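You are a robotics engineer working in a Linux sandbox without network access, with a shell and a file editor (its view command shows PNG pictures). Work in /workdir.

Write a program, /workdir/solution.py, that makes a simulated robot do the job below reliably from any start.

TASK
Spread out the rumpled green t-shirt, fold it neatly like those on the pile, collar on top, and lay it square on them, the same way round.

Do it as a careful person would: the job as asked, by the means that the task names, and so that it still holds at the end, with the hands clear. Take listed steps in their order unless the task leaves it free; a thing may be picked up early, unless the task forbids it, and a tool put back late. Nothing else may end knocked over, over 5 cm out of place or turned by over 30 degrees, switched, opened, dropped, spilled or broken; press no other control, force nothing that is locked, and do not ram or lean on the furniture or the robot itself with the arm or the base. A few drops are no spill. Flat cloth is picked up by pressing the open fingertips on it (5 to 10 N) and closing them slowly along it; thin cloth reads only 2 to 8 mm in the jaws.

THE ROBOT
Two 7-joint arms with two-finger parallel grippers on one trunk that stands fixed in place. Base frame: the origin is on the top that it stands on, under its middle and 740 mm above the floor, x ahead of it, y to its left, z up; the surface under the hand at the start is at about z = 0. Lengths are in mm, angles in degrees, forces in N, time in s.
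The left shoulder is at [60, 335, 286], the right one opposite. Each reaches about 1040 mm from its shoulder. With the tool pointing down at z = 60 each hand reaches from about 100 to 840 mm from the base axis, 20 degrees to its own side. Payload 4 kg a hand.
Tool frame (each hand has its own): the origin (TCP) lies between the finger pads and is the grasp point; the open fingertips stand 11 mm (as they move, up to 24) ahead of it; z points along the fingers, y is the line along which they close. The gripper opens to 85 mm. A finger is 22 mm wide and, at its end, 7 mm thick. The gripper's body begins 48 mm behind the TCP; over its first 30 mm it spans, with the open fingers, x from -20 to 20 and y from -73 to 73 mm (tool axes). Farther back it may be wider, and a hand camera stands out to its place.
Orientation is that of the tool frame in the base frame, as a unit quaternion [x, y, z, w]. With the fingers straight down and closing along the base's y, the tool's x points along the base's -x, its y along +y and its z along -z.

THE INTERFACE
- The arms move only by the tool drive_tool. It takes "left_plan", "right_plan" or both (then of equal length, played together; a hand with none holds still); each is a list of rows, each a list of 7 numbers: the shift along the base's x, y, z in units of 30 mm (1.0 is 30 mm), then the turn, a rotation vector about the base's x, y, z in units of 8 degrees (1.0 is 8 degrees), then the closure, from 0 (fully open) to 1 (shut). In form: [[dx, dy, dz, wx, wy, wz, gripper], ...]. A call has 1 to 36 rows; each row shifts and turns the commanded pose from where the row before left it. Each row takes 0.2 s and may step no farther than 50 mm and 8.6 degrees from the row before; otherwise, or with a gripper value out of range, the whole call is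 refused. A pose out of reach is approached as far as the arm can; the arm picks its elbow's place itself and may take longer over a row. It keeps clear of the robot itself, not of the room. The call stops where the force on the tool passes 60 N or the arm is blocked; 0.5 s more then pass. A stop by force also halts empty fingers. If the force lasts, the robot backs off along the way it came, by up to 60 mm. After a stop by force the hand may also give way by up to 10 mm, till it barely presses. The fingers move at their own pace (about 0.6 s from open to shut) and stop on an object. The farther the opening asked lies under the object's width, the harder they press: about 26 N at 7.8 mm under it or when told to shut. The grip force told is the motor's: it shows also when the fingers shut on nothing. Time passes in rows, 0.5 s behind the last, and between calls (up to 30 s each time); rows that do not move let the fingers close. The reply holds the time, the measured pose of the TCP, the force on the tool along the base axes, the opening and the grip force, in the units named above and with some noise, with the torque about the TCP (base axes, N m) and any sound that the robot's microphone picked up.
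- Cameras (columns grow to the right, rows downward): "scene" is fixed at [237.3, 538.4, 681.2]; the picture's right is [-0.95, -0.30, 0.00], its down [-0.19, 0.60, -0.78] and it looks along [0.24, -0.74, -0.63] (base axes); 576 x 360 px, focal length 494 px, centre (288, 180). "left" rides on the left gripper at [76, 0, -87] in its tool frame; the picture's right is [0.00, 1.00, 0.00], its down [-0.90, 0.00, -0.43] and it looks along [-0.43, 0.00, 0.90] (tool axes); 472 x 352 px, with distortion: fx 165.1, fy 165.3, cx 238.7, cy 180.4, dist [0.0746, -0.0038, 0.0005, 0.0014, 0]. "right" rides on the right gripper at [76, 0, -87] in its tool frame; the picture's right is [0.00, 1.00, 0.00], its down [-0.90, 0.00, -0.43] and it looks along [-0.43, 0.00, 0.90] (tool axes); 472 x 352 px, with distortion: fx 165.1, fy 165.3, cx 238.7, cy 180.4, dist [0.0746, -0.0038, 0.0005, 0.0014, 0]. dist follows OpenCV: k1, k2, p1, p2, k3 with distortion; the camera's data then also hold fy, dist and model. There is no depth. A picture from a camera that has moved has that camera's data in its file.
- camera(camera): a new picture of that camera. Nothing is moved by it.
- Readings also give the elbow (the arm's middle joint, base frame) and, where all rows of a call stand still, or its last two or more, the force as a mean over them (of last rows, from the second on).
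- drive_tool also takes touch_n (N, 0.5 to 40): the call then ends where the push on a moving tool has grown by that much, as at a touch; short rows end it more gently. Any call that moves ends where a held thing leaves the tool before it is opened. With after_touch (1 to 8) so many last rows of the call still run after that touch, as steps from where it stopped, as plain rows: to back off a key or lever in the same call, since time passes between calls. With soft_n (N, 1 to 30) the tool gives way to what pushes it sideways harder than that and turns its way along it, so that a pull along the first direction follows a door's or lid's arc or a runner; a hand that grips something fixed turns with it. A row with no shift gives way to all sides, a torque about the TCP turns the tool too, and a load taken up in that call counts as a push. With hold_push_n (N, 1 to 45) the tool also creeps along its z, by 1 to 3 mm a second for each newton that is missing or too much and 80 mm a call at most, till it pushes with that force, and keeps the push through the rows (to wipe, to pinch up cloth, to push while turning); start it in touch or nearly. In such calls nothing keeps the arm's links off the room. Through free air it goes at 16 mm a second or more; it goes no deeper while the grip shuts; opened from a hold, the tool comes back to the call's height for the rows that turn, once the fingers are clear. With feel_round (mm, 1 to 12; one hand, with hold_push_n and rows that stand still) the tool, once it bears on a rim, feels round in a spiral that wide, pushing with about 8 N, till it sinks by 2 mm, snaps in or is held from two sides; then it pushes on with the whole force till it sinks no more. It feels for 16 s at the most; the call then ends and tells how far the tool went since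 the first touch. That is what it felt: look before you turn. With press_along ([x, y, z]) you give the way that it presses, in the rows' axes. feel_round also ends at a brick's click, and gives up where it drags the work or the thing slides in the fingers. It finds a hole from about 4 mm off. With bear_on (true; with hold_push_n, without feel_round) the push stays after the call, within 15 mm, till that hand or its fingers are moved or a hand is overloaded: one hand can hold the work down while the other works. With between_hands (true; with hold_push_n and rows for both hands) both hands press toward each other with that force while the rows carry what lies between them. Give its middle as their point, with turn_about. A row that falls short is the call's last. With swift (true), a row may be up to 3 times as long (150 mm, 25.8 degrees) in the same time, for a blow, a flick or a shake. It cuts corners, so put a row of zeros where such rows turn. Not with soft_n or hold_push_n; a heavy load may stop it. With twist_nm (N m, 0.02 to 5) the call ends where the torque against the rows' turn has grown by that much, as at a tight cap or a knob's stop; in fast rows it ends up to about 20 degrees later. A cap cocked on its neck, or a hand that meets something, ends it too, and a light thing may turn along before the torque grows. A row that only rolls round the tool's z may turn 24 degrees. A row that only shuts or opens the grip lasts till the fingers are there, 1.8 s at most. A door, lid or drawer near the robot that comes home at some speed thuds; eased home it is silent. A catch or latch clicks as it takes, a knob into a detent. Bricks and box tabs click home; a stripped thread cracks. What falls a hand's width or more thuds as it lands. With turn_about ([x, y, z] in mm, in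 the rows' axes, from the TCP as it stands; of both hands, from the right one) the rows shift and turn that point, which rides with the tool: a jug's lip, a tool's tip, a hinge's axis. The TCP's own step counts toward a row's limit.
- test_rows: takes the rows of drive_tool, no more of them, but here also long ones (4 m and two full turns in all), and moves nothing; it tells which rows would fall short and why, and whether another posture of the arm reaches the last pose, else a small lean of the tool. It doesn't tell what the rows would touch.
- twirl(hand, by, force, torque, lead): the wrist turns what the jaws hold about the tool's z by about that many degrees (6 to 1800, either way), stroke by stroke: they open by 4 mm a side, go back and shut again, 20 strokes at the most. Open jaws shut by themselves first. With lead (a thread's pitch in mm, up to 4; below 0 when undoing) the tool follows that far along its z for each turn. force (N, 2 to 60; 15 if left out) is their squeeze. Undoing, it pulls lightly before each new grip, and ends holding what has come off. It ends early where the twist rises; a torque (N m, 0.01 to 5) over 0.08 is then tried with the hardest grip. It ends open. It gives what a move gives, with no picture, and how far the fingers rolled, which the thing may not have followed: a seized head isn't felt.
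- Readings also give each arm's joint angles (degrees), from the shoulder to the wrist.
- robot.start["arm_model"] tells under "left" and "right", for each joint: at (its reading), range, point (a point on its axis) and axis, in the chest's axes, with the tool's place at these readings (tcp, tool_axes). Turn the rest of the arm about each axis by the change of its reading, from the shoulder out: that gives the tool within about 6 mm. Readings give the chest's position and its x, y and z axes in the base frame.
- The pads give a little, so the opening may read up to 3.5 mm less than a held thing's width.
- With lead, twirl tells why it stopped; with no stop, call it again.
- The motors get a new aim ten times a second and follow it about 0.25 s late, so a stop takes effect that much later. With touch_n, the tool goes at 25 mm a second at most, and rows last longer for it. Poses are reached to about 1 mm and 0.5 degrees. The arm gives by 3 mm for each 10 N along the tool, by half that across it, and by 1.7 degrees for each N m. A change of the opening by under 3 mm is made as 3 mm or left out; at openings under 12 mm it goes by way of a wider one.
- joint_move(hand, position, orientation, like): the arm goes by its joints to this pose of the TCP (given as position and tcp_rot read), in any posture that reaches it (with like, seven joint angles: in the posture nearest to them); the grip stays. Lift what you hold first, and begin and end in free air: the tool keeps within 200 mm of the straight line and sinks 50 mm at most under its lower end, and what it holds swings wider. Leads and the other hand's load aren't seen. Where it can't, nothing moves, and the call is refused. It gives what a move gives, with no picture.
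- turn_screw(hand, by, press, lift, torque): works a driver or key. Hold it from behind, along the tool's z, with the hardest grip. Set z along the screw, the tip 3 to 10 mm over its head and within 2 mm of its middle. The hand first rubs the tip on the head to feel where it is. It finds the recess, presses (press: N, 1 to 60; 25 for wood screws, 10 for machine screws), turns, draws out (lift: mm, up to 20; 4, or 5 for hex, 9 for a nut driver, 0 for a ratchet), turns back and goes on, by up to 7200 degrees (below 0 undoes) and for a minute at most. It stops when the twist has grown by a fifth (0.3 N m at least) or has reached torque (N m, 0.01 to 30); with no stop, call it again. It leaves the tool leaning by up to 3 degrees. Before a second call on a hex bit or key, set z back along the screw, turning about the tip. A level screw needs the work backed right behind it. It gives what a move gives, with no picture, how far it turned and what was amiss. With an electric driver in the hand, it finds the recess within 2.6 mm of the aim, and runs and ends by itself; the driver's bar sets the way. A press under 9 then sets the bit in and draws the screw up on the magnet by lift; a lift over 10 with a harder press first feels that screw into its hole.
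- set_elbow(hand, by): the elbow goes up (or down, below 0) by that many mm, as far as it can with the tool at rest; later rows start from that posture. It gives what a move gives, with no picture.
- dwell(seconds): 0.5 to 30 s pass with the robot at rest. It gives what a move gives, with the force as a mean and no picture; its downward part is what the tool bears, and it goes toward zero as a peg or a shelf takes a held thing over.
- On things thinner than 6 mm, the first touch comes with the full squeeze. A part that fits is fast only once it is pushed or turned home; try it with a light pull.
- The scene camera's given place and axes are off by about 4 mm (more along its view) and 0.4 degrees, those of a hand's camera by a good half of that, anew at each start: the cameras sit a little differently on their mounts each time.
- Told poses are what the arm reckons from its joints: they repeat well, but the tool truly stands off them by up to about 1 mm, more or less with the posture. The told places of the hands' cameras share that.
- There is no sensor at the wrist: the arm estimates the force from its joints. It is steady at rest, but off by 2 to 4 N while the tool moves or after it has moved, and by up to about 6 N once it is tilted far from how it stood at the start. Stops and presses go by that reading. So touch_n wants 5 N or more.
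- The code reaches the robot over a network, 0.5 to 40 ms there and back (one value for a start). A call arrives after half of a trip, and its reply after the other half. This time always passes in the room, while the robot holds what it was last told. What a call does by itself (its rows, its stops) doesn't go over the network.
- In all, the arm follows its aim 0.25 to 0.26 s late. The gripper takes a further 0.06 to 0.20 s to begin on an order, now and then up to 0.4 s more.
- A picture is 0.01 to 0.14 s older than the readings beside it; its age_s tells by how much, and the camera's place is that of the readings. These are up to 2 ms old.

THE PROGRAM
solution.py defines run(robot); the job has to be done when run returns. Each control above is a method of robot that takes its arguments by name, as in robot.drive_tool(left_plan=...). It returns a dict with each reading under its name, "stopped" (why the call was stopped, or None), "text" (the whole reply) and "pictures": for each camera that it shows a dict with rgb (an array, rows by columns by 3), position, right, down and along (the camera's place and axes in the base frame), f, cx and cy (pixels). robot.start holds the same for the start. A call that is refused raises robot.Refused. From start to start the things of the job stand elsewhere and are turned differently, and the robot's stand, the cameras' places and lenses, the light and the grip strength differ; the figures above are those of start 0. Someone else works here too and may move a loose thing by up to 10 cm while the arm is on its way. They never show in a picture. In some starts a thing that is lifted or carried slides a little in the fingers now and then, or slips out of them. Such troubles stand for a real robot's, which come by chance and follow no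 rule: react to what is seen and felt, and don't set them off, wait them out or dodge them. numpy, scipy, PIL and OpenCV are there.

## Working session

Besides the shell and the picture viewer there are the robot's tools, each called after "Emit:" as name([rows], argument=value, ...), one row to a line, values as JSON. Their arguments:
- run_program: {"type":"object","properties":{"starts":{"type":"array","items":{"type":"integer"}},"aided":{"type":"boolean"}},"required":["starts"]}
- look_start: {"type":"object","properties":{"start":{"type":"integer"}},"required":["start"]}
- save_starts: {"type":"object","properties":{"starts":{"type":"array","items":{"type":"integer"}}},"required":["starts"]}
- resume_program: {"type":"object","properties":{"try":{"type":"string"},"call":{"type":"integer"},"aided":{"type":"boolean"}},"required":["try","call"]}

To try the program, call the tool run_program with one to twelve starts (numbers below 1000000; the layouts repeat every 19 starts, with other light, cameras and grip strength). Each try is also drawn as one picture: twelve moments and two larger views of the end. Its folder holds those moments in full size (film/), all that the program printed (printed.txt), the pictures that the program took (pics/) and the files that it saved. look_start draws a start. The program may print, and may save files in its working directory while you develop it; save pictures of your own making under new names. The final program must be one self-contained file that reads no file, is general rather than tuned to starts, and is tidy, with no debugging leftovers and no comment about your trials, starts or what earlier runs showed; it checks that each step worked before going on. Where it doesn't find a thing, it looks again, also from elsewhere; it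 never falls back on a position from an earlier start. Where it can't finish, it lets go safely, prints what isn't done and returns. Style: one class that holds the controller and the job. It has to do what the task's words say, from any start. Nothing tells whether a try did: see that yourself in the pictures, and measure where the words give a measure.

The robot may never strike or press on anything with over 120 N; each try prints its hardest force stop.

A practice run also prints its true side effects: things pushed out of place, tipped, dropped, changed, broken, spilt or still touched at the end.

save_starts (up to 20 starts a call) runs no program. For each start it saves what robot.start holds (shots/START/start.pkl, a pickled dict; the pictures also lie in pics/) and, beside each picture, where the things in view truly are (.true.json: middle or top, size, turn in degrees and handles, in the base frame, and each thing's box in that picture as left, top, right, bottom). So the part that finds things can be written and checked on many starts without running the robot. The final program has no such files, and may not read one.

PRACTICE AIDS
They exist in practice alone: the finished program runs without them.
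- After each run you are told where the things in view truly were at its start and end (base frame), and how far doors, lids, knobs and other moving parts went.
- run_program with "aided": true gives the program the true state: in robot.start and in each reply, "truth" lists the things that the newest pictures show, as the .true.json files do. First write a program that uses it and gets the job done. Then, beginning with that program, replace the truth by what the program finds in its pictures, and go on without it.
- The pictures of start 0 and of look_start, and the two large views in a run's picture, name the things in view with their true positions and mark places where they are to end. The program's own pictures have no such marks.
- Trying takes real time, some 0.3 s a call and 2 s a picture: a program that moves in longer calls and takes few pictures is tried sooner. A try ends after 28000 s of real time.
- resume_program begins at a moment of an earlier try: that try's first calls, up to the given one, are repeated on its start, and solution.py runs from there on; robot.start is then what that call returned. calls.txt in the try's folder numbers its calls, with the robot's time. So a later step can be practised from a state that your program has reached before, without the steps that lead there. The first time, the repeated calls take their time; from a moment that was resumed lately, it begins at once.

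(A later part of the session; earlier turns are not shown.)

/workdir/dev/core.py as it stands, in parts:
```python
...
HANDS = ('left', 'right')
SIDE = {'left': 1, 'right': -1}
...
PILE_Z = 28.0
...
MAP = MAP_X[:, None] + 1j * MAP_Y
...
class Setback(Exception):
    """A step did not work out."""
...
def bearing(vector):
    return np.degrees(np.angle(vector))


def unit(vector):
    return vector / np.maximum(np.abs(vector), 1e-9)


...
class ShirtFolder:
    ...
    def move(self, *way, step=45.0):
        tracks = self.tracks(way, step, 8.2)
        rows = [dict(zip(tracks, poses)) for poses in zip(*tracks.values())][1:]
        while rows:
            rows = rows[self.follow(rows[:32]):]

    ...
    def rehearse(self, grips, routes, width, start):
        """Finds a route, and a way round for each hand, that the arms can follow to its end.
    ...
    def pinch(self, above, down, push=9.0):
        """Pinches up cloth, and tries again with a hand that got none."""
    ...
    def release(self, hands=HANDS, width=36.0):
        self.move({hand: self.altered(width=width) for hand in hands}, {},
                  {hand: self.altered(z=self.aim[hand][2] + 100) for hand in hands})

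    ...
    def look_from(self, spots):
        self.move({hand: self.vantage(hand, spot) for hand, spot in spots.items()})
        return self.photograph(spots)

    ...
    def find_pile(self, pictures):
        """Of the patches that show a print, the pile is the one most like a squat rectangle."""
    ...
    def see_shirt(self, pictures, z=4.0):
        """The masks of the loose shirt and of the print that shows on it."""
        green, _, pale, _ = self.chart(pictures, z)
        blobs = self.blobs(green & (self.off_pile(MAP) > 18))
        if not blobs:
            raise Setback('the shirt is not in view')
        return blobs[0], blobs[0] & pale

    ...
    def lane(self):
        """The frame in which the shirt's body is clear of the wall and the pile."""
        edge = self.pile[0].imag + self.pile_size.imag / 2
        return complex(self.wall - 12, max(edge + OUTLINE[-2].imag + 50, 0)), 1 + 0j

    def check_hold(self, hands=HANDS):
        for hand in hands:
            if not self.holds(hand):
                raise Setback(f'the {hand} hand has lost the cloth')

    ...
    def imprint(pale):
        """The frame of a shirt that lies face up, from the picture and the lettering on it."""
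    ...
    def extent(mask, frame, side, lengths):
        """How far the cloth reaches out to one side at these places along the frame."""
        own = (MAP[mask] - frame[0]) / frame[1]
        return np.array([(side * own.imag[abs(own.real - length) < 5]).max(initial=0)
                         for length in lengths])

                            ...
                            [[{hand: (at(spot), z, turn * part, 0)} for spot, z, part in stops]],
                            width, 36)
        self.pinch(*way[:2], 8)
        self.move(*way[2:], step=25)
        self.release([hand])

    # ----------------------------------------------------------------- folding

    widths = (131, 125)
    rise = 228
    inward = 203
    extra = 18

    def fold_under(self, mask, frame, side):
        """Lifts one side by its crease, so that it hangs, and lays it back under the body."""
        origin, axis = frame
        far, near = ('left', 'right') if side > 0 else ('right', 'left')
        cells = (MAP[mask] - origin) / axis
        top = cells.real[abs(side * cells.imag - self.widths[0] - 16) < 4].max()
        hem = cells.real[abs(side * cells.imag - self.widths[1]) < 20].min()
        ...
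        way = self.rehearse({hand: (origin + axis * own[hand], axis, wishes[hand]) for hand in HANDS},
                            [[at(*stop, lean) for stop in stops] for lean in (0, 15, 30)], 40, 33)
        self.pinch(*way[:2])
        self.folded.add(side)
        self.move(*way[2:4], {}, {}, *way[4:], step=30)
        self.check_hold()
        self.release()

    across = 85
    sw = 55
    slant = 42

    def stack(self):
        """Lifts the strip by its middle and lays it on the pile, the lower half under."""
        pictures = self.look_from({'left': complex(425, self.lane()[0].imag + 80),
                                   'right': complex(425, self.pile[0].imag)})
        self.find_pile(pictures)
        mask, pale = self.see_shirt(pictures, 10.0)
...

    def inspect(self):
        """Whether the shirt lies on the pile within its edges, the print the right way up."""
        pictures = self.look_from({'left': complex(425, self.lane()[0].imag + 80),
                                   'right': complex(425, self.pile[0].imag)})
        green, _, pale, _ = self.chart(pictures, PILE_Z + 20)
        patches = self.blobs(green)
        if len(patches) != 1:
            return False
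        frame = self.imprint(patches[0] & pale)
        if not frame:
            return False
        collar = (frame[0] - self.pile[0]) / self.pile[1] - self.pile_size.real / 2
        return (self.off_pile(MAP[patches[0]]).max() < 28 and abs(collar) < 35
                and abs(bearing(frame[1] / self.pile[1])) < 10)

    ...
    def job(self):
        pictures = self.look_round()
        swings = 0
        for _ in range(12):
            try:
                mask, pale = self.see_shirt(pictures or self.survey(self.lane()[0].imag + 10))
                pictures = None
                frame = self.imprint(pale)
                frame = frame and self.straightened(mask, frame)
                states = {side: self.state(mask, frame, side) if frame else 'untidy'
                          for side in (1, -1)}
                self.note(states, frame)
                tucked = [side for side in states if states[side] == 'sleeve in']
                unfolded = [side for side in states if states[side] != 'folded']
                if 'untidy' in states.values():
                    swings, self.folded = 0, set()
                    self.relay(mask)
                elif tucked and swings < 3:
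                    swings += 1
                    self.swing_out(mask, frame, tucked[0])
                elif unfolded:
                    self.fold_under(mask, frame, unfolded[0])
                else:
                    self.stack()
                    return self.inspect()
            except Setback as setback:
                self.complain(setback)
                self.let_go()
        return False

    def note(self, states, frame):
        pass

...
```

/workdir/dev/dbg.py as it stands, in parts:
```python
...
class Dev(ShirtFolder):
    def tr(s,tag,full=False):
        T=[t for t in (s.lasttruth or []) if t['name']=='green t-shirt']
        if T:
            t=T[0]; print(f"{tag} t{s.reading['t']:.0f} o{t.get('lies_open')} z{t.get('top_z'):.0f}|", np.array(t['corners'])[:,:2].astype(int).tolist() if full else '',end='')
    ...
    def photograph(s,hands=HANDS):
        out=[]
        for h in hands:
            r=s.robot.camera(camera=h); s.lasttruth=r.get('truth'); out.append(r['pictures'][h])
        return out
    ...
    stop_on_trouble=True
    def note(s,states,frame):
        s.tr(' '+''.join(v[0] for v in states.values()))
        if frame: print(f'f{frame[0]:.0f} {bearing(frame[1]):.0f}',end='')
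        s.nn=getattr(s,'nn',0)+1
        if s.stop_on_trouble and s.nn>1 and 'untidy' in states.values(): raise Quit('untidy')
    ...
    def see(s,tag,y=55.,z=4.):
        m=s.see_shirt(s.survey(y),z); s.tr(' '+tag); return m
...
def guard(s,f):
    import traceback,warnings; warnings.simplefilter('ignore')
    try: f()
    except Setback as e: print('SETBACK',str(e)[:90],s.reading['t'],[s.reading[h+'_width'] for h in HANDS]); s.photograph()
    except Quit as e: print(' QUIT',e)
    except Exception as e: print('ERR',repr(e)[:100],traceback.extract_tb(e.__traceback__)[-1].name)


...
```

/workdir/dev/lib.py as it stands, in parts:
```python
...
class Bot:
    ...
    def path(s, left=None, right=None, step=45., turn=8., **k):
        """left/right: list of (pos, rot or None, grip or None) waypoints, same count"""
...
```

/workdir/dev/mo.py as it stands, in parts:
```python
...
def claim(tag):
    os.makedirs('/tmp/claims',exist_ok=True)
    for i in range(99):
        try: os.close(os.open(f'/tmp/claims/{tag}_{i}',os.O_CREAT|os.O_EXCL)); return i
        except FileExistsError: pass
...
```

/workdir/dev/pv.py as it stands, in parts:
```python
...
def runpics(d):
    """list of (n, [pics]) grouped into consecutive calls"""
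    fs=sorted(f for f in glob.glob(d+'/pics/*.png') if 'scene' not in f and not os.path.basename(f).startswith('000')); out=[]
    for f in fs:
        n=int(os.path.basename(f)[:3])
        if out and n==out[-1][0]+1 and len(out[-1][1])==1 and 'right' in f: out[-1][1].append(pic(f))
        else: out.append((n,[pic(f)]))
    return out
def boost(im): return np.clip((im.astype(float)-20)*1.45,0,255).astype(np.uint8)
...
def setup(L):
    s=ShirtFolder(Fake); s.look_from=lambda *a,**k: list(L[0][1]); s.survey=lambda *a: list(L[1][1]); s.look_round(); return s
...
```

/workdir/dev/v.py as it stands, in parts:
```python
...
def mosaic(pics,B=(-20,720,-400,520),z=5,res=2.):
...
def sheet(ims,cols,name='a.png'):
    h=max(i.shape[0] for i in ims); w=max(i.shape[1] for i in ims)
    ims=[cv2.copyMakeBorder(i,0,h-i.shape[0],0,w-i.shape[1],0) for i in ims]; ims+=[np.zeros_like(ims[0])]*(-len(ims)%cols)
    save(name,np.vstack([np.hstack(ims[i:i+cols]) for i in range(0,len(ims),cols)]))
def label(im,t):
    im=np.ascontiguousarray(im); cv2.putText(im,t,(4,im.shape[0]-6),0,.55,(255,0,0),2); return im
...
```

```bash
cd /workdir/dev && cp core.py core_037.py
python - <<'E'
s=open('core.py').read()
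a=s.index("    across = 85\n"); b=s.index("    def inspect(")
s=s[:a]+'''    def middle_line(self, mask, pale, lengths):
        """The frame of a shirt with folded sides, running midway between them."""
        frame = self.imprint(pale)
        if not frame:
            raise Setback('the print does not show')
        middles = (self.extent(mask, frame, 1, lengths) - self.extent(mask, frame, -1, lengths)) / 2
        slope, offset = np.polyfit(lengths, middles, 1)
        return frame[0] + frame[1] * 1j * offset, frame[1] * unit(complex(1, slope))

    def abreast(self, middle, axis, across, z, turn=0, leans=(12j, -12j)):
        """A stop for both hands, either side of a middle."""
        return {hand: (middle + 1j * axis * SIDE[hand] * across, z, turn, lean)
                for hand, lean in zip(HANDS, leans)}

    def take_across(self, middle, axis, across, routes, width, leans=(12j, -12j), start=36, push=9):
        grips = {hand: (middle + 1j * axis * SIDE[hand] * across, 1j * axis, lean)
                 for hand, lean in zip(HANDS, leans)}
        way = self.rehearse(grips, routes, width, start)
        self.pinch(*way[:2], push)
        return way[2:]

    def fold_half(self, frame, length, rise, across=106):
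        """Lifts the strip by a line across it, so that its end hangs, and lays it back."""
        origin, axis = frame
        fold = origin - axis * length
        route = [self.abreast(fold + axis * ahead, axis, across + 4, z) for ahead, z in (
            (15, 65), (rise - 25, 26 + rise), (35, 80), (-6, 44))]
        way = self.take_across(fold, axis, across, [route], 48)
        self.move(*way[:2], {}, {}, *way[2:], step=30)
        self.check_hold()
        self.release()

    def roll_over(self, frame, length, size, down=75, across=106):
        origin, axis = frame
        grip = origin - axis * down
        up, last = length - down, size - down
        back = up + (up - last)
        route = [self.abreast(grip - axis * ahead, axis, across + 4, z) for ahead, z in (
            (15, 65), (up - 30, 10 + up), (back, 15 + last), (back - 0.55 * last, 30 + 0.5 * last),
            (back - last, 46))]
        way = self.take_across(grip, axis, across, [route], 44)
        self.move(*way, step=30)
        self.check_hold()
        self.release()

    def stack(self, down=80, width=55, across=108, push=10):
        """Lifts the folded shirt by its shoulders and lays it on the pile."""
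        pictures = self.look_from({'left': complex(425, self.lane()[0].imag + 80),
                                   'right': complex(425, self.pile[0].imag)})
        self.find_pile(pictures)
        mask, pale = self.see_shirt(pictures, 16.0)
        origin, axis = self.middle_line(mask, pale, np.arange(-320, -100, 10))
        cells = (MAP[mask] - origin) / axis
        size = -np.percentile(cells.real, 1)
        self.note({0: 'half'}, (origin, axis), mask)
        centre, toward = self.pile
        turn, hang = bearing(toward / axis), size - down
        grip, near = origin - axis * down, centre + toward * (4 - size / 2)
        high = PILE_Z + hang + 65
        stops = ((grip - axis * 20, 75), (grip - axis * hang * 0.75, 26 + hang * 0.85),
                 (grip - axis * hang * 0.9, high), (near - toward * 15, high),
                 (near - toward * 15, high - 45), (near + toward * hang * 0.52, PILE_Z + 40 + hang / 2),
                 (near + toward * (hang - 6), PILE_Z + 54))
        leans = (35j, -8j)
        routes = [[self.abreast(spot, toward, across + 4, z, turn, (leans[0] + back, leans[1]))
                   for spot, z in stops] for back in (0, 15, 30)]
        way = self.take_across(grip, axis, across, routes, width, leans, 42, push)
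        self.move(*way[:4], {}, {}, {}, step=30)
        self.check_hold()
        self.move(*way[4:], step=30)
        self.check_hold()
        self.release(width=34)

'''+s[b:]
s=s.replace("""                    self.stack()
                    return""","""                    self.finish(self.middle_line(mask, pale, np.arange(-480, -100, 10)))
                    return""").replace("def note(self, states, frame):","def note(self, states, frame, mask=None):")
s=s.replace("    widths = (131, 125)\n    rise = 228\n    inward = 203\n    extra = 18","    widths = (136, 132)\n    rise = 222\n    inward = 197\n    extra = 15")
open('core.py','w').write(s)
s=open('dbg.py').read()
s=s.replace("def note(s,states,frame):","def note(s,states,frame,mask=None):").replace("        s.nn=getattr","""        if mask is not None:
            T=[t for t in (s.lasttruth or []) if t['name']=='green t-shirt']; L=(-100,-200,-330)
            print(' W',(s.extent(mask,frame,1,L)+s.extent(mask,frame,-1,L)).astype(int),'L',int(((MAP[mask]-frame[0])/frame[1]).real.min()),'hem',[int(((complex(*c[:2])-frame[0])/frame[1]).real) for c in T[0]['own_corners'][:2]] if T else '',end='')
        s.nn=getattr""")
s=s.replace("s.lasttruth=r.get('truth'); out","s.lasttruth=r.get('truth') if h==hands0 or any(t['name']=='green t-shirt' for t in r.get('truth') or []) else s.lasttruth; out").replace("        out=[]\n        for h in hands:","        out=[]; hands0=list(hands)[0]\n        for h in hands:")
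open('dbg.py','w').write(s)
E
cat > ../solution.py <<'E'
import sys; sys.path.insert(0,'/workdir/dev')
from dbg import *
def run(robot):
    v=claim('n'); s=Dev(robot); print('v',v,end=' ')
    def finish(f):
        if v<6:
            s.fold_half(f,360,[275,305,335][v//2]); s.stack(down=[75,100][v%2])
        else:
            s.fold_half(f,470,240); m,p=s.see('h',s.lane()[0].imag+10,8.); f=s.middle_line(m,p,np.arange(-420,-100,10))
            s.roll_over(f,-((MAP[m]-f[0])/f[1]).real.min(),360); s.stack(down=[70,95][v%2],width=[45,58,72][v//2-3])
    s.finish=finish
    def job():
        r=s.job(); s.tr(f' end{int(r)}',True)
    guard(s,job)
E
cp ../solution.py exp_n.py
cat > t.py <<'E'
from pv import *
import dbg
class X(Exception): pass
for st in (190,208):
    L=runpics(f'/workdir/runs/036_start{st}'); s=setup(L); s.look_from=lambda *a:list(L[6][1]); s.move=lambda *a,**k:None; s.reset_shoulders=lambda:None
    def f(way):
        for h in HANDS: print(st,h[0],int(way[1][h][5]),' '.join(f'{w[h][0]:.0f},{w[h][2]:.0f}/{w[h][3]:.0f},{w[h][4]:.0f}' for w in way[1:]))
        raise X
    s.feasible=f; m,p=s.see_shirt(L[5][1]); fr=s.middle_line(m,p,np.arange(-480,-100,10))
    for g in (lambda:s.fold_half(fr,360,305),lambda:s.fold_half(fr,470,240),lambda:s.roll_over(fr,470,360)):
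        try: g()
        except X: pass
E
python t.py
```

```text
190 l 88 311,36/0,12 326,65/0,12 591,331/0,12 346,80/0,12 305,44/0,12
190 r -91 306,36/-0,-12 320,65/-0,-12 585,331/-0,-12 340,80/-0,-12 299,44/-0,-12
190 l 88 201,36/0,0 216,65/5,5 416,266/0,12 236,80/3,7 195,44/8,5
190 r -91 196,36/0,2 210,65/5,-3 410,266/-0,-12 230,80/5,-5 189,44/10,-3
190 l 88 595,36/0,12 581,65/0,12 231,405/5,7 91,300/15,-5 247,172/3,10 376,46/0,12
190 r -91 590,36/-0,-12 575,65/-0,-12 225,405/7,-8 86,300/18,5 242,172/5,-8 370,46/-0,-12
208 l 87 368,36/1,12 383,65/1,12 648,331/-2,13 403,80/1,12 362,44/1,12
208 r -92 359,36/-1,-12 374,65/-1,-12 638,331/-1,-12 394,80/-1,-12 353,44/-1,-12
208 l 87 258,36/0,7 273,65/0,10 473,266/1,12 293,80/1,12 252,44/3,7
208 r -92 249,36/-0,-7 264,65/2,-10 464,266/-1,-12 284,80/-1,-12 243,44/5,-10
208 l 87 653,36/1,12 638,65/1,12 288,405/1,12 149,300/10,-3 305,172/1,12 433,46/1,12
208 r -92 644,36/-1,-12 628,65/-1,-12 279,405/-1,-12 139,300/5,2 295,172/-1,-12 424,46/-1,-12
```

Emit:
run_program(starts=[229,230,232,233,234,235,236,238,240,241,242,243], aided=true)

```text
start 229: the program ran to its end; ended at 179 s after 77 calls; force stops 0; side effects: none; picture: runs/038_start229/film.png
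truly, at the start (base frame, mm): green t-shirt middle [357.0, -19.0, 9.0], its own corners (two of the hem, then the upper outer ends) [[294.0, -151.0, 10.0], [449.0, -99.0, 38.0], [445.0, -288.0, 1.0], [262.0, -50.0, 7.0]], the middle of its top edge [566.0, 78.0, 2.0], 39% lying open; folded green t-shirt middle [395.0, -491.0, 29.0], turned -89.0 degrees; folded green t-shirt middle [413.0, -498.0, 9.0], turned -91.0 degrees
truly, at the end (base frame, mm): green t-shirt middle [341.0, -428.0, 43.0], its own corners (two of the hem, then the upper outer ends) [[245.0, -167.0, 7.0], [394.0, -289.0, 6.0], [412.0, -501.0, 40.0], [435.0, -432.0, 51.0]], the middle of its top edge [450.0, -498.0, 41.0], 36% lying open; folded green t-shirt middle [395.0, -491.0, 29.0], turned -89.0 degrees; folded green t-shirt middle [413.0, -498.0, 9.0], turned -91.0 degrees
v 1  uu t6 o0.39 z62|  p 5.6 4.1 st277>465  so t47 o0.82 z42| f708-7j 1 p 4.1 oo t70 o0.87 z39| f714-6j 1 p 5.3 7.1 fo t101 o0.71 z44| f706+5j -1 p 6.0 3.2 ff t127 o0.54 z41| f702-1j 0 p 6.8 6.8 h t152 o0.32 z54| f685+10j 3 W [333 312 278] L -374 hem [-131, -142] p 4.8 6.5 end0 t179 o0.36 z84| [[227, -151], [128, -285], [307, -634], [501, -633]]

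start 230: the program ran to its end; ended at 152 s after 74 calls; force stops 0; side effects: show tee is still touched; picture: runs/038_start230/film.png
truly, at the start (base frame, mm): green t-shirt middle [388.0, 4.0, 9.0], its own corners (two of the hem, then the upper outer ends) [[342.0, -135.0, 10.0], [489.0, -65.0, 38.0], [507.0, -253.0, 1.0], [298.0, -38.0, 7.0]], the middle of its top edge [585.0, 124.0, 2.0], 39% lying open; folded green t-shirt middle [395.0, -491.0, 29.0], turned -89.0 degrees; folded green t-shirt middle [413.0, -498.0, 9.0], turned -91.0 degrees
truly, at the end (base frame, mm): green t-shirt middle [161.0, 31.0, 58.0], its own corners (two of the hem, then the upper outer ends) [[398.0, 128.0, 9.0], [401.0, -104.0, 4.0], [141.0, -66.0, 23.0], [56.0, 159.0, 57.0]], the middle of its top edge [135.0, 92.0, 177.0], 28% lying open
v 11  uu t6 o0.39 z62|  p 3.2 6.4 st269>462  so t50 o0.85 z27| f742+16j 4 p 2.9 oo t67 o0.9 z27| f742+10j 2 p 2.0 3.6 fo t86 o0.72 z30| f723-9j -3 p 6.8 3.2 ff t110 o0.55 z29| f719-13j 0 p 8.1 8.5 h t134 o0.41 z41|  p 3.6 8.5[]
 SB: stopped in row 27 (right hand): the held thing left the tool; the commanded pose is now th 152.2 [3.6, 0.0] QUIT

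start 232: the program ran to its end; ended at 180 s after 80 calls; force stops 0; side effects: none; picture: runs/038_start232/film.png
truly, at the start (base frame, mm): green t-shirt middle [353.0, 100.0, 9.0], its own corners (two of the hem, then the upper outer ends) [[284.0, -29.0, 10.0], [441.0, 16.0, 38.0], [427.0, -173.0, 1.0], [257.0, 73.0, 7.0]], the middle of its top edge [567.0, 186.0, 2.0], 39% lying open; folded green t-shirt middle [395.0, -391.0, 29.0], turned -89.0 degrees; folded green t-shirt middle [413.0, -398.0, 9.0], turned -91.0 degrees
truly, at the end (base frame, mm): green t-shirt middle [374.0, -379.0, 55.0], its own corners (two of the hem, then the upper outer ends) [[461.0, -287.0, 46.0], [472.0, -494.0, 51.0], [458.0, -393.0, 55.0], [443.0, -366.0, 67.0]], the middle of its top edge [438.0, -388.0, 40.0], 26% lying open; folded green t-shirt middle [395.0, -391.0, 29.0], turned -89.0 degrees; folded green t-shirt middle [413.0, -398.0, 9.0], turned -91.0 degrees
v 5  uu t6 o0.39 z62|  RS9 p 7.2 8.0 st271>465  so t54 o0.84 z55| f738+38j 0 p 5.2 oo t76 o0.89 z55| f738+37j -0 p 7.5 2.8 fo t101 o0.72 z52| f716+30j -1 p 6.8 3.2 ff t126 o0.56 z31| f714+25j -1 p 8.5 8.0 h t152 o0.33 z45| f695+46j 3 W [324 320 295] L -375 hem [-57, -93] p 10.5 8.5 end0 t180 o0.26 z85| [[239, -223], [214, -512], [490, -557], [495, -221]]

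start 233: the program ran to its end; ended at 194 s after 87 calls; force stops 0; side effects: none; picture: runs/038_start233/film.png
truly, at the start (base frame, mm): green t-shirt middle [390.0, -33.0, 9.0], its own corners (two of the hem, then the upper outer ends) [[303.0, -150.0, 10.0], [465.0, -130.0, 38.0], [423.0, -314.0, 1.0], [291.0, -45.0, 7.0]], the middle of its top edge [615.0, 19.0, 2.0], 39% lying open; folded green t-shirt middle [395.0, -541.0, 29.0], turned -89.0 degrees; folded green t-shirt middle [413.0, -548.0, 9.0], turned -91.0 degrees
truly, at the end (base frame, mm): green t-shirt middle [335.0, -481.0, 52.0], its own corners (two of the hem, then the upper outer ends) [[507.0, -448.0, 41.0], [278.0, -299.0, 2.0], [367.0, -620.0, 40.0], [354.0, -433.0, 63.0]], the middle of its top edge [511.0, -530.0, 41.0], 29% lying open; folded green t-shirt middle [395.0, -541.0, 29.0], turned -89.0 degrees; folded green t-shirt middle [413.0, -548.0, 9.0], turned -91.0 degrees
v 8  uu t6 o0.39 z63|  p 3.6 5.9 st274>463  so t47 o0.84 z32| f739-12j -2 p 2.8 oo t69 o0.91 z32| f743-6j -2 p 7.3 5.6 fo t94 o0.7 z36| f720-34j -7 p 6.4 5.9 ff t119 o0.56 z35| f717-32j -4 p 5.9 6.4 h t136 o0.41 z43|  p 6.4 7.6 h t164 o0.27 z43| f469-15j -4 W [326 320 328] L -354 hem [-53, -60] p 7.3 8.1 end0 t194 o0.29 z91| [[219, -273], [193, -533], [491, -696], [520, -399]]

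start 234: the program ran to its end; ended at 171 s after 79 calls; force stops 0; side effects: none; picture: runs/038_start234/film.png
truly, at the start (base frame, mm): green t-shirt middle [377.0, 4.0, 9.0], its own corners (two of the hem, then the upper outer ends) [[340.0, -137.0, 10.0], [483.0, -58.0, 38.0], [513.0, -244.0, 1.0], [290.0, -44.0, 7.0]], the middle of its top edge [566.0, 137.0, 2.0], 39% lying open; folded green t-shirt middle [395.0, -491.0, 29.0], turned -89.0 degrees; folded green t-shirt middle [413.0, -498.0, 9.0], turned -91.0 degrees
truly, at the end (base frame, mm): green t-shirt middle [261.0, 3.0, 20.0], its own corners (two of the hem, then the upper outer ends) [[414.0, 101.0, 7.0], [354.0, -107.0, 2.0], [171.0, -159.0, 1.0], [261.0, 96.0, 24.0]], the middle of its top edge [370.0, 11.0, 18.0], 25% lying open; folded green t-shirt middle [395.0, -491.0, 29.0], turned -89.0 degrees; folded green t-shirt middle [413.0, -498.0, 9.0], turned -91.0 degrees
v 10  uu t5 o0.39 z62|  p 6.8 7.2 st268>467  so t47 o0.84 z29| f740+8j 0 p 2.0 oo t66 o0.91 z26| f740+12j 1 p 7.6 3.6 fo t90 o0.72 z32| f715-4j -3 p 8.0 7.2 ff t116 o0.55 z50| f706-7j 0 p 6.0 8.8 h t142 o0.41 z42|  p 8.4 8.4 SB: the print does not show 170.3 [85.2, 85.2] QUIT

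start 235: the program ran to its end; ended at 183 s after 84 calls; force stops 0; side effects: show tee is still touched; picture: runs/038_start235/film.png
truly, at the start (base frame, mm): green t-shirt middle [379.0, 38.0, 9.0], its own corners (two of the hem, then the upper outer ends) [[282.0, -72.0, 10.0], [445.0, -65.0, 38.0], [388.0, -245.0, 1.0], [279.0, 34.0, 7.0]], the middle of its top edge [607.0, 72.0, 2.0], 39% lying open; folded green t-shirt middle [395.0, -491.0, 29.0], turned -89.0 degrees; folded green t-shirt middle [413.0, -498.0, 9.0], turned -91.0 degrees
truly, at the end (base frame, mm): green t-shirt middle [530.0, 52.0, 15.0], its own corners (two of the hem, then the upper outer ends) [[563.0, 126.0, 1.0], [568.0, -14.0, 1.0], [612.0, 24.0, 4.0], [609.0, 99.0, 1.0]], the middle of its top edge [676.0, 38.0, 46.0], 28% lying open
v 0  uu t5 o0.39 z62|  p 7.6 7.2 st296>463  so t44 o0.82 z36| f741+3j -1 p 6.8 so t67 o0.83 z31| f742+3j -1 p 6.0 oo t88 o0.89 z29| f760+44j -1 p 7.2 7.2 fo t115 o0.74 z39| f748+37j -2 p 7.2 6.8 ff t142 o0.57 z40| f745+21j -3 p 6.4 7.2 h t166 o0.31 z42| f727+60j 2 W [336 310 292] L -369 hem [-170, -164] p 3.6 1.6[]
 SB: stopped in row 3 (right hand): the held thing left the tool; the commanded pose is now the 183.4 [3.6, 0.0] QUIT

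start 236: the program ran to its end; ended at 194 s after 87 calls; force stops 0; side effects: none; picture: runs/038_start236/film.png
truly, at the start (base frame, mm): green t-shirt middle [356.0, 41.0, 9.0], its own corners (two of the hem, then the upper outer ends) [[294.0, -92.0, 10.0], [449.0, -38.0, 38.0], [446.0, -227.0, 1.0], [261.0, 9.0, 7.0]], the middle of its top edge [564.0, 140.0, 2.0], 39% lying open; folded green t-shirt middle [395.0, -491.0, 29.0], turned -89.0 degrees; folded green t-shirt middle [413.0, -498.0, 9.0], turned -91.0 degrees
truly, at the end (base frame, mm): green t-shirt middle [356.0, -494.0, 52.0], its own corners (two of the hem, then the upper outer ends) [[478.0, -410.0, 44.0], [461.0, -598.0, 41.0], [388.0, -512.0, 53.0], [303.0, -315.0, 9.0]], the middle of its top edge [443.0, -501.0, 43.0], 29% lying open; folded green t-shirt middle [395.0, -491.0, 29.0], turned -89.0 degrees; folded green t-shirt middle [413.0, -498.0, 9.0], turned -91.0 degrees
v 7  uu t6 o0.39 z63|  p 6.8 6.8 st272>466  so t47 o0.85 z40| f741+18j 2 p 2.5 oo t67 o0.91 z31| f742+19j 2 p 6.5 6.8 fo t92 o0.74 z34| f718+11j 0 p 6.1 5.0 ff t117 o0.55 z32| f715+6j 0 p 5.8 6.8 h t134 o0.41 z40|  p 7.9 8.3 h t163 o0.28 z52| f458+16j 1 W [316 346 312] L -352 hem [-44, -73] p 7.2 7.9 end0 t194 o0.29 z95| [[473, -339], [278, -288], [227, -655], [498, -649]]

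start 238: the program ran to its end; ended at 172 s after 79 calls; force stops 0; side effects: none; picture: runs/038_start238/film.png
truly, at the start (base frame, mm): green t-shirt middle [402.0, 8.0, 9.0], its own corners (two of the hem, then the upper outer ends) [[371.0, -136.0, 10.0], [510.0, -50.0, 38.0], [548.0, -235.0, 1.0], [317.0, -44.0, 7.0]], the middle of its top edge [585.0, 148.0, 2.0], 39% lying open; folded green t-shirt middle [395.0, -491.0, 29.0], turned -89.0 degrees; folded green t-shirt middle [413.0, -498.0, 9.0], turned -91.0 degrees
truly, at the end (base frame, mm): green t-shirt middle [347.0, -430.0, 46.0], its own corners (two of the hem, then the upper outer ends) [[270.0, -154.0, 10.0], [432.0, -279.0, 5.0], [478.0, -522.0, 61.0], [297.0, -318.0, 43.0]], the middle of its top edge [486.0, -504.0, 41.0], 35% lying open; folded green t-shirt middle [395.0, -491.0, 29.0], turned -89.0 degrees; folded green t-shirt middle [413.0, -498.0, 9.0], turned -91.0 degrees
v 4  uu t5 o0.39 z62|  p 6.1 5.2 st276>463  so t46 o0.83 z36| f753+22j 1 p 2.3 oo t62 o0.89 z36| f753+30j 3 p 6.1 6.1 fo t87 o0.71 z35| f731+12j -0 p 4.9 6.1 ff t111 o0.52 z39| f725+15j 0 p 6.7 2.3 h t137 o0.33 z46| f714+42j 4 W [347 321 278] L -370 hem [-128, -94] p 3.5 6.4 end0 t172 o0.35 z90| [[252, -143], [185, -255], [369, -641], [525, -664]]

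start 240: the program ran to its end; ended at 182 s after 81 calls; force stops 0; side effects: none; picture: runs/038_start240/film.png
truly, at the start (base frame, mm): green t-shirt middle [434.0, 36.0, 9.0], its own corners (two of the hem, then the upper outer ends) [[335.0, -73.0, 10.0], [499.0, -68.0, 38.0], [440.0, -248.0, 1.0], [335.0, 33.0, 7.0]], the middle of its top edge [663.0, 67.0, 2.0], 39% lying open
truly, at the end (base frame, mm): green t-shirt middle [364.0, -436.0, 42.0], its own corners (two of the hem, then the upper outer ends) [[206.0, -149.0, 20.0], [431.0, -287.0, 11.0], [494.0, -522.0, 44.0], [490.0, -418.0, 47.0]], the middle of its top edge [481.0, -527.0, 41.0], 38% lying open; folded green t-shirt middle [395.0, -491.0, 29.0], turned -89.0 degrees; folded green t-shirt middle [413.0, -498.0, 9.0], turned -91.0 degrees
v 2  uu t6 o0.39 z62|  p 6.5 3.1 st273>465  so t46 o0.85 z31| f739-1j 0 p 2.4 oo t63 o0.91 z31| f739-0j 0 p 1.9 6.0 fo t88 o0.73 z30| f717-12j -2 p 6.0 3.6 ff t115 o0.57 z32| f714-24j -2 p 8.4 6.5 h t140 o0.35 z42| f695+23j 6 W [360 339 292] L -381 hem [-74, -109] p 8.4 0.0 p 4.3 end0 t182 o0.38 z83| [[188, -142], [144, -327], [498, -669], [537, -328]]

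start 241: the program ran to its end; ended at 171 s after 77 calls; force stops 0; side effects: none; picture: runs/038_start241/film.png
truly, at the start (base frame, mm): green t-shirt middle [342.0, 33.0, 9.0], its own corners (two of the hem, then the upper outer ends) [[320.0, -112.0, 10.0], [453.0, -18.0, 38.0], [504.0, -200.0, 1.0], [260.0, -25.0, 7.0]], the middle of its top edge [515.0, 185.0, 2.0], 39% lying open; folded green t-shirt middle [395.0, -491.0, 29.0], turned -89.0 degrees; folded green t-shirt middle [413.0, -498.0, 9.0], turned -91.0 degrees
truly, at the end (base frame, mm): green t-shirt middle [365.0, -490.0, 55.0], its own corners (two of the hem, then the upper outer ends) [[472.0, -364.0, 45.0], [429.0, -605.0, 41.0], [471.0, -553.0, 58.0], [448.0, -464.0, 55.0]], the middle of its top edge [416.0, -496.0, 41.0], 28% lying open; folded green t-shirt middle [395.0, -491.0, 29.0], turned -89.0 degrees; folded green t-shirt middle [413.0, -498.0, 9.0], turned -91.0 degrees
v 3  uu t5 o0.39 z62|  p 5.5 7.7 st275>464  so t46 o0.85 z40| f733+2j -1 p 4.1 oo t68 o0.91 z39| f733+3j -0 p 5.5 6.5 fo t92 o0.73 z35| f720-6j -2 p 7.2 6.5 ff t118 o0.56 z31| f716-17j -1 p 6.7 6.5 h t142 o0.35 z43| f694+2j 2 W [326 326 298] L -368 hem [-70, -99] p 9.1 7.7 end0 t172 o0.28 z92| [[510, -338], [217, -336], [203, -631], [492, -661]]

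start 242: the program ran to its end; ended at 220 s after 94 calls; force stops 0; side effects: none; picture: runs/038_start242/film.png
truly, at the start (base frame, mm): green t-shirt middle [380.0, 16.0, 9.0], its own corners (two of the hem, then the upper outer ends) [[311.0, -113.0, 10.0], [468.0, -68.0, 38.0], [455.0, -257.0, 1.0], [284.0, -11.0, 7.0]], the middle of its top edge [594.0, 102.0, 2.0], 39% lying open; folded green t-shirt middle [395.0, -491.0, 29.0], turned -89.0 degrees; folded green t-shirt middle [413.0, -498.0, 9.0], turned -91.0 degrees
truly, at the end (base frame, mm): green t-shirt middle [318.0, -504.0, 61.0], its own corners (two of the hem, then the upper outer ends) [[516.0, -398.0, 53.0], [218.0, -304.0, 15.0], [395.0, -541.0, 48.0], [177.0, -447.0, 50.0]], the middle of its top edge [426.0, -535.0, 60.0], 25% lying open; folded green t-shirt middle [395.0, -491.0, 29.0], turned -89.0 degrees; folded green t-shirt middle [413.0, -498.0, 9.0], turned -91.0 degrees
v 6  uu t6 o0.39 z62|  p 3.1 3.6 st279>463  so t45 o0.87 z31| f732+8j 2 p 3.1 oo t61 o0.92 z30| f732+5j 1 p 7.3 3.1 fo t88 o0.74 z29| f713+4j -1 p 7.6 3.1 ff t115 o0.57 z31| f710-12j -2 p 5.6 8.1 h t139 o0.41 z37|  p 0.0 8.1 p 2.0 h t186 o0.28 z56| f460-23j -10 W [313 323 306] L -366 hem [-52, -43] p 8.1 6.7 end0 t220 o0.25 z123| [[503, -353], [172, -312], [201, -569], [529, -633]]

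start 243: the program ran to its end; ended at 194 s after 87 calls; force stops 0; side effects: none; picture: runs/038_start243/film.png
truly, at the start (base frame, mm): green t-shirt middle [364.0, -3.0, 9.0], its own corners (two of the hem, then the upper outer ends) [[315.0, -141.0, 10.0], [463.0, -74.0, 38.0], [478.0, -262.0, 1.0], [273.0, -44.0, 7.0]], the middle of its top edge [563.0, 113.0, 2.0], 39% lying open; folded green t-shirt middle [395.0, -491.0, 29.0], turned -89.0 degrees
truly, at the end (base frame, mm): green t-shirt middle [369.0, -491.0, 53.0], its own corners (two of the hem, then the upper outer ends) [[487.0, -402.0, 41.0], [516.0, -605.0, 49.0], [401.0, -496.0, 54.0], [347.0, -419.0, 51.0]], the middle of its top edge [493.0, -495.0, 41.0], 29% lying open; folded green t-shirt middle [395.0, -491.0, 29.0], turned -89.0 degrees; folded green t-shirt middle [413.0, -498.0, 9.0], turned -91.0 degrees
v 9  uu t6 o0.39 z62|  p 3.2 7.1 st274>462  so t49 o0.84 z34| f737+4j -0 p 2.7 oo t66 o0.91 z30| f737+5j -0 p 2.4 3.6 fo t91 o0.72 z30| f721-2j -2 p 7.1 7.1 ff t116 o0.55 z31| f716-4j -0 p 7.7 7.7 h t139 o0.4 z39|  p 6.5 8.0 h t166 o0.28 z54| f475-26j -5 W [305 326 343] L -366 hem [-53, -56] p 6.8 8.8 end0 t194 o0.29 z102| [[501, -344], [242, -313], [244, -661], [526, -621]]
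```

```bash
cd /workdir/dev
python -c "
from pv import *
ims=[];B=(180,760,-210,250)
for st,ii in ((235,[6]),(229,[6]),(240,[6]),(241,[6]),(232,[6]),(238,[6]),(236,[6,7]),(243,[6,7]),(233,[6,7])):
    L=runpics(f'/workdir/runs/038_start{st}')
    for i in ii:
        b=B if i==6 else (0,580,-230,230)
        ims.append(label(boost(mosaic(L[i][1],b,z=14,res=1.6)),f's{st} #{i}'))
sheet(ims,6)"
```

```text
(no output)
```

View /workdir/dev/a.png

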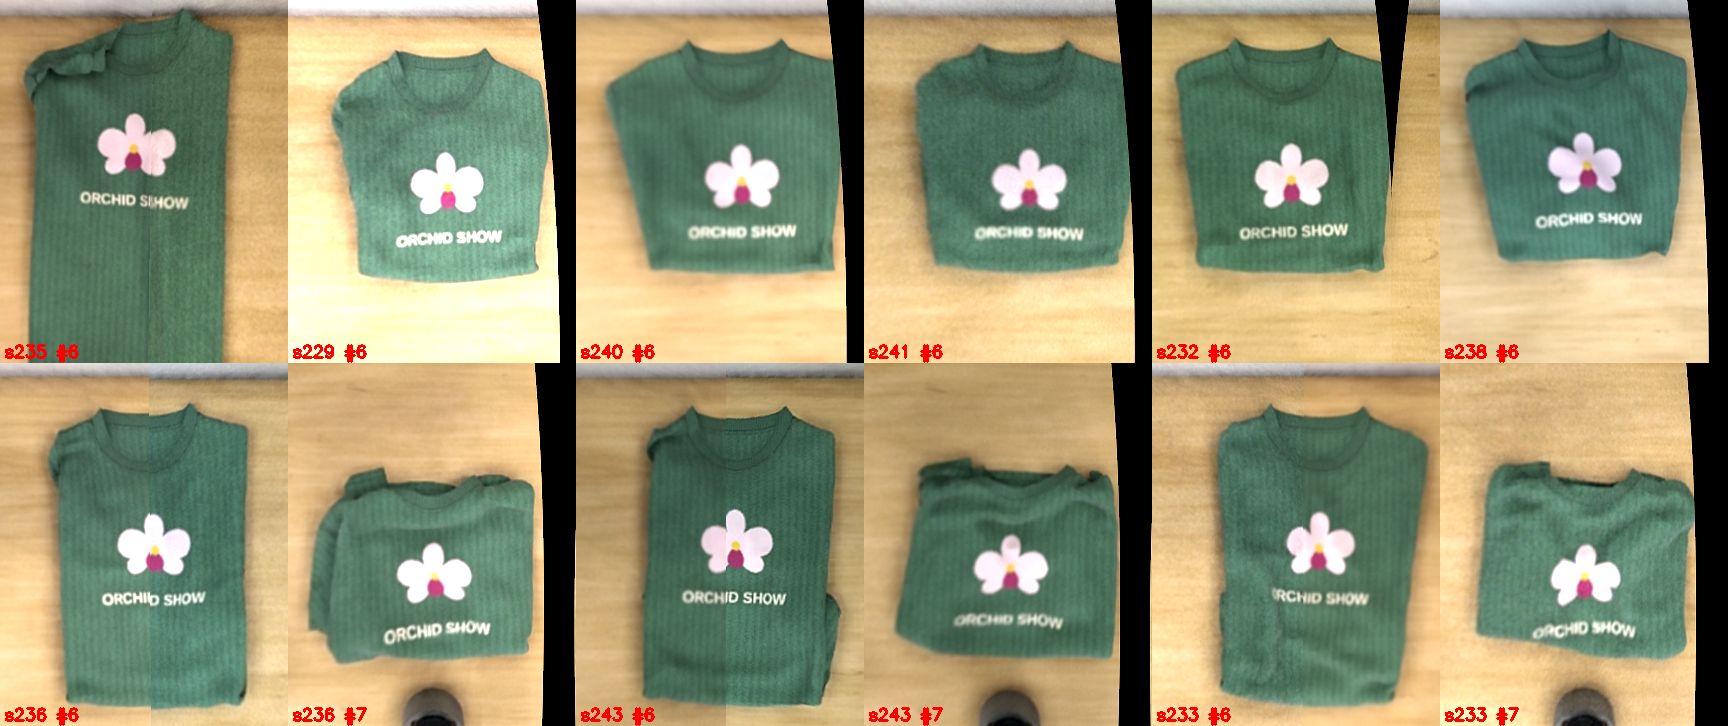

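```bash
cd /workdir; ls; ls dev; wc -l dev/core*.py
```

```text
dev
pics
runs
shots
solution.py
start0
__pycache__
a.png
core.py
core_031.py
core_037.py
core_Q1.py
core_T.py
dbg.py
ends.py
ex.py
exp_f.py
exp_j.py
exp_l.py
exp_m.py
exp_n.py
fin.py
lib.py
mo.py
ov0.png
ov1.png
ov2.png
ov3.png
pv.py
sf.py
t.py
v.py
   850 dev/core.py
   702 dev/core_031.py
   824 dev/core_037.py
   623 dev/core_Q1.py
   689 dev/core_T.py
  3688 total
```

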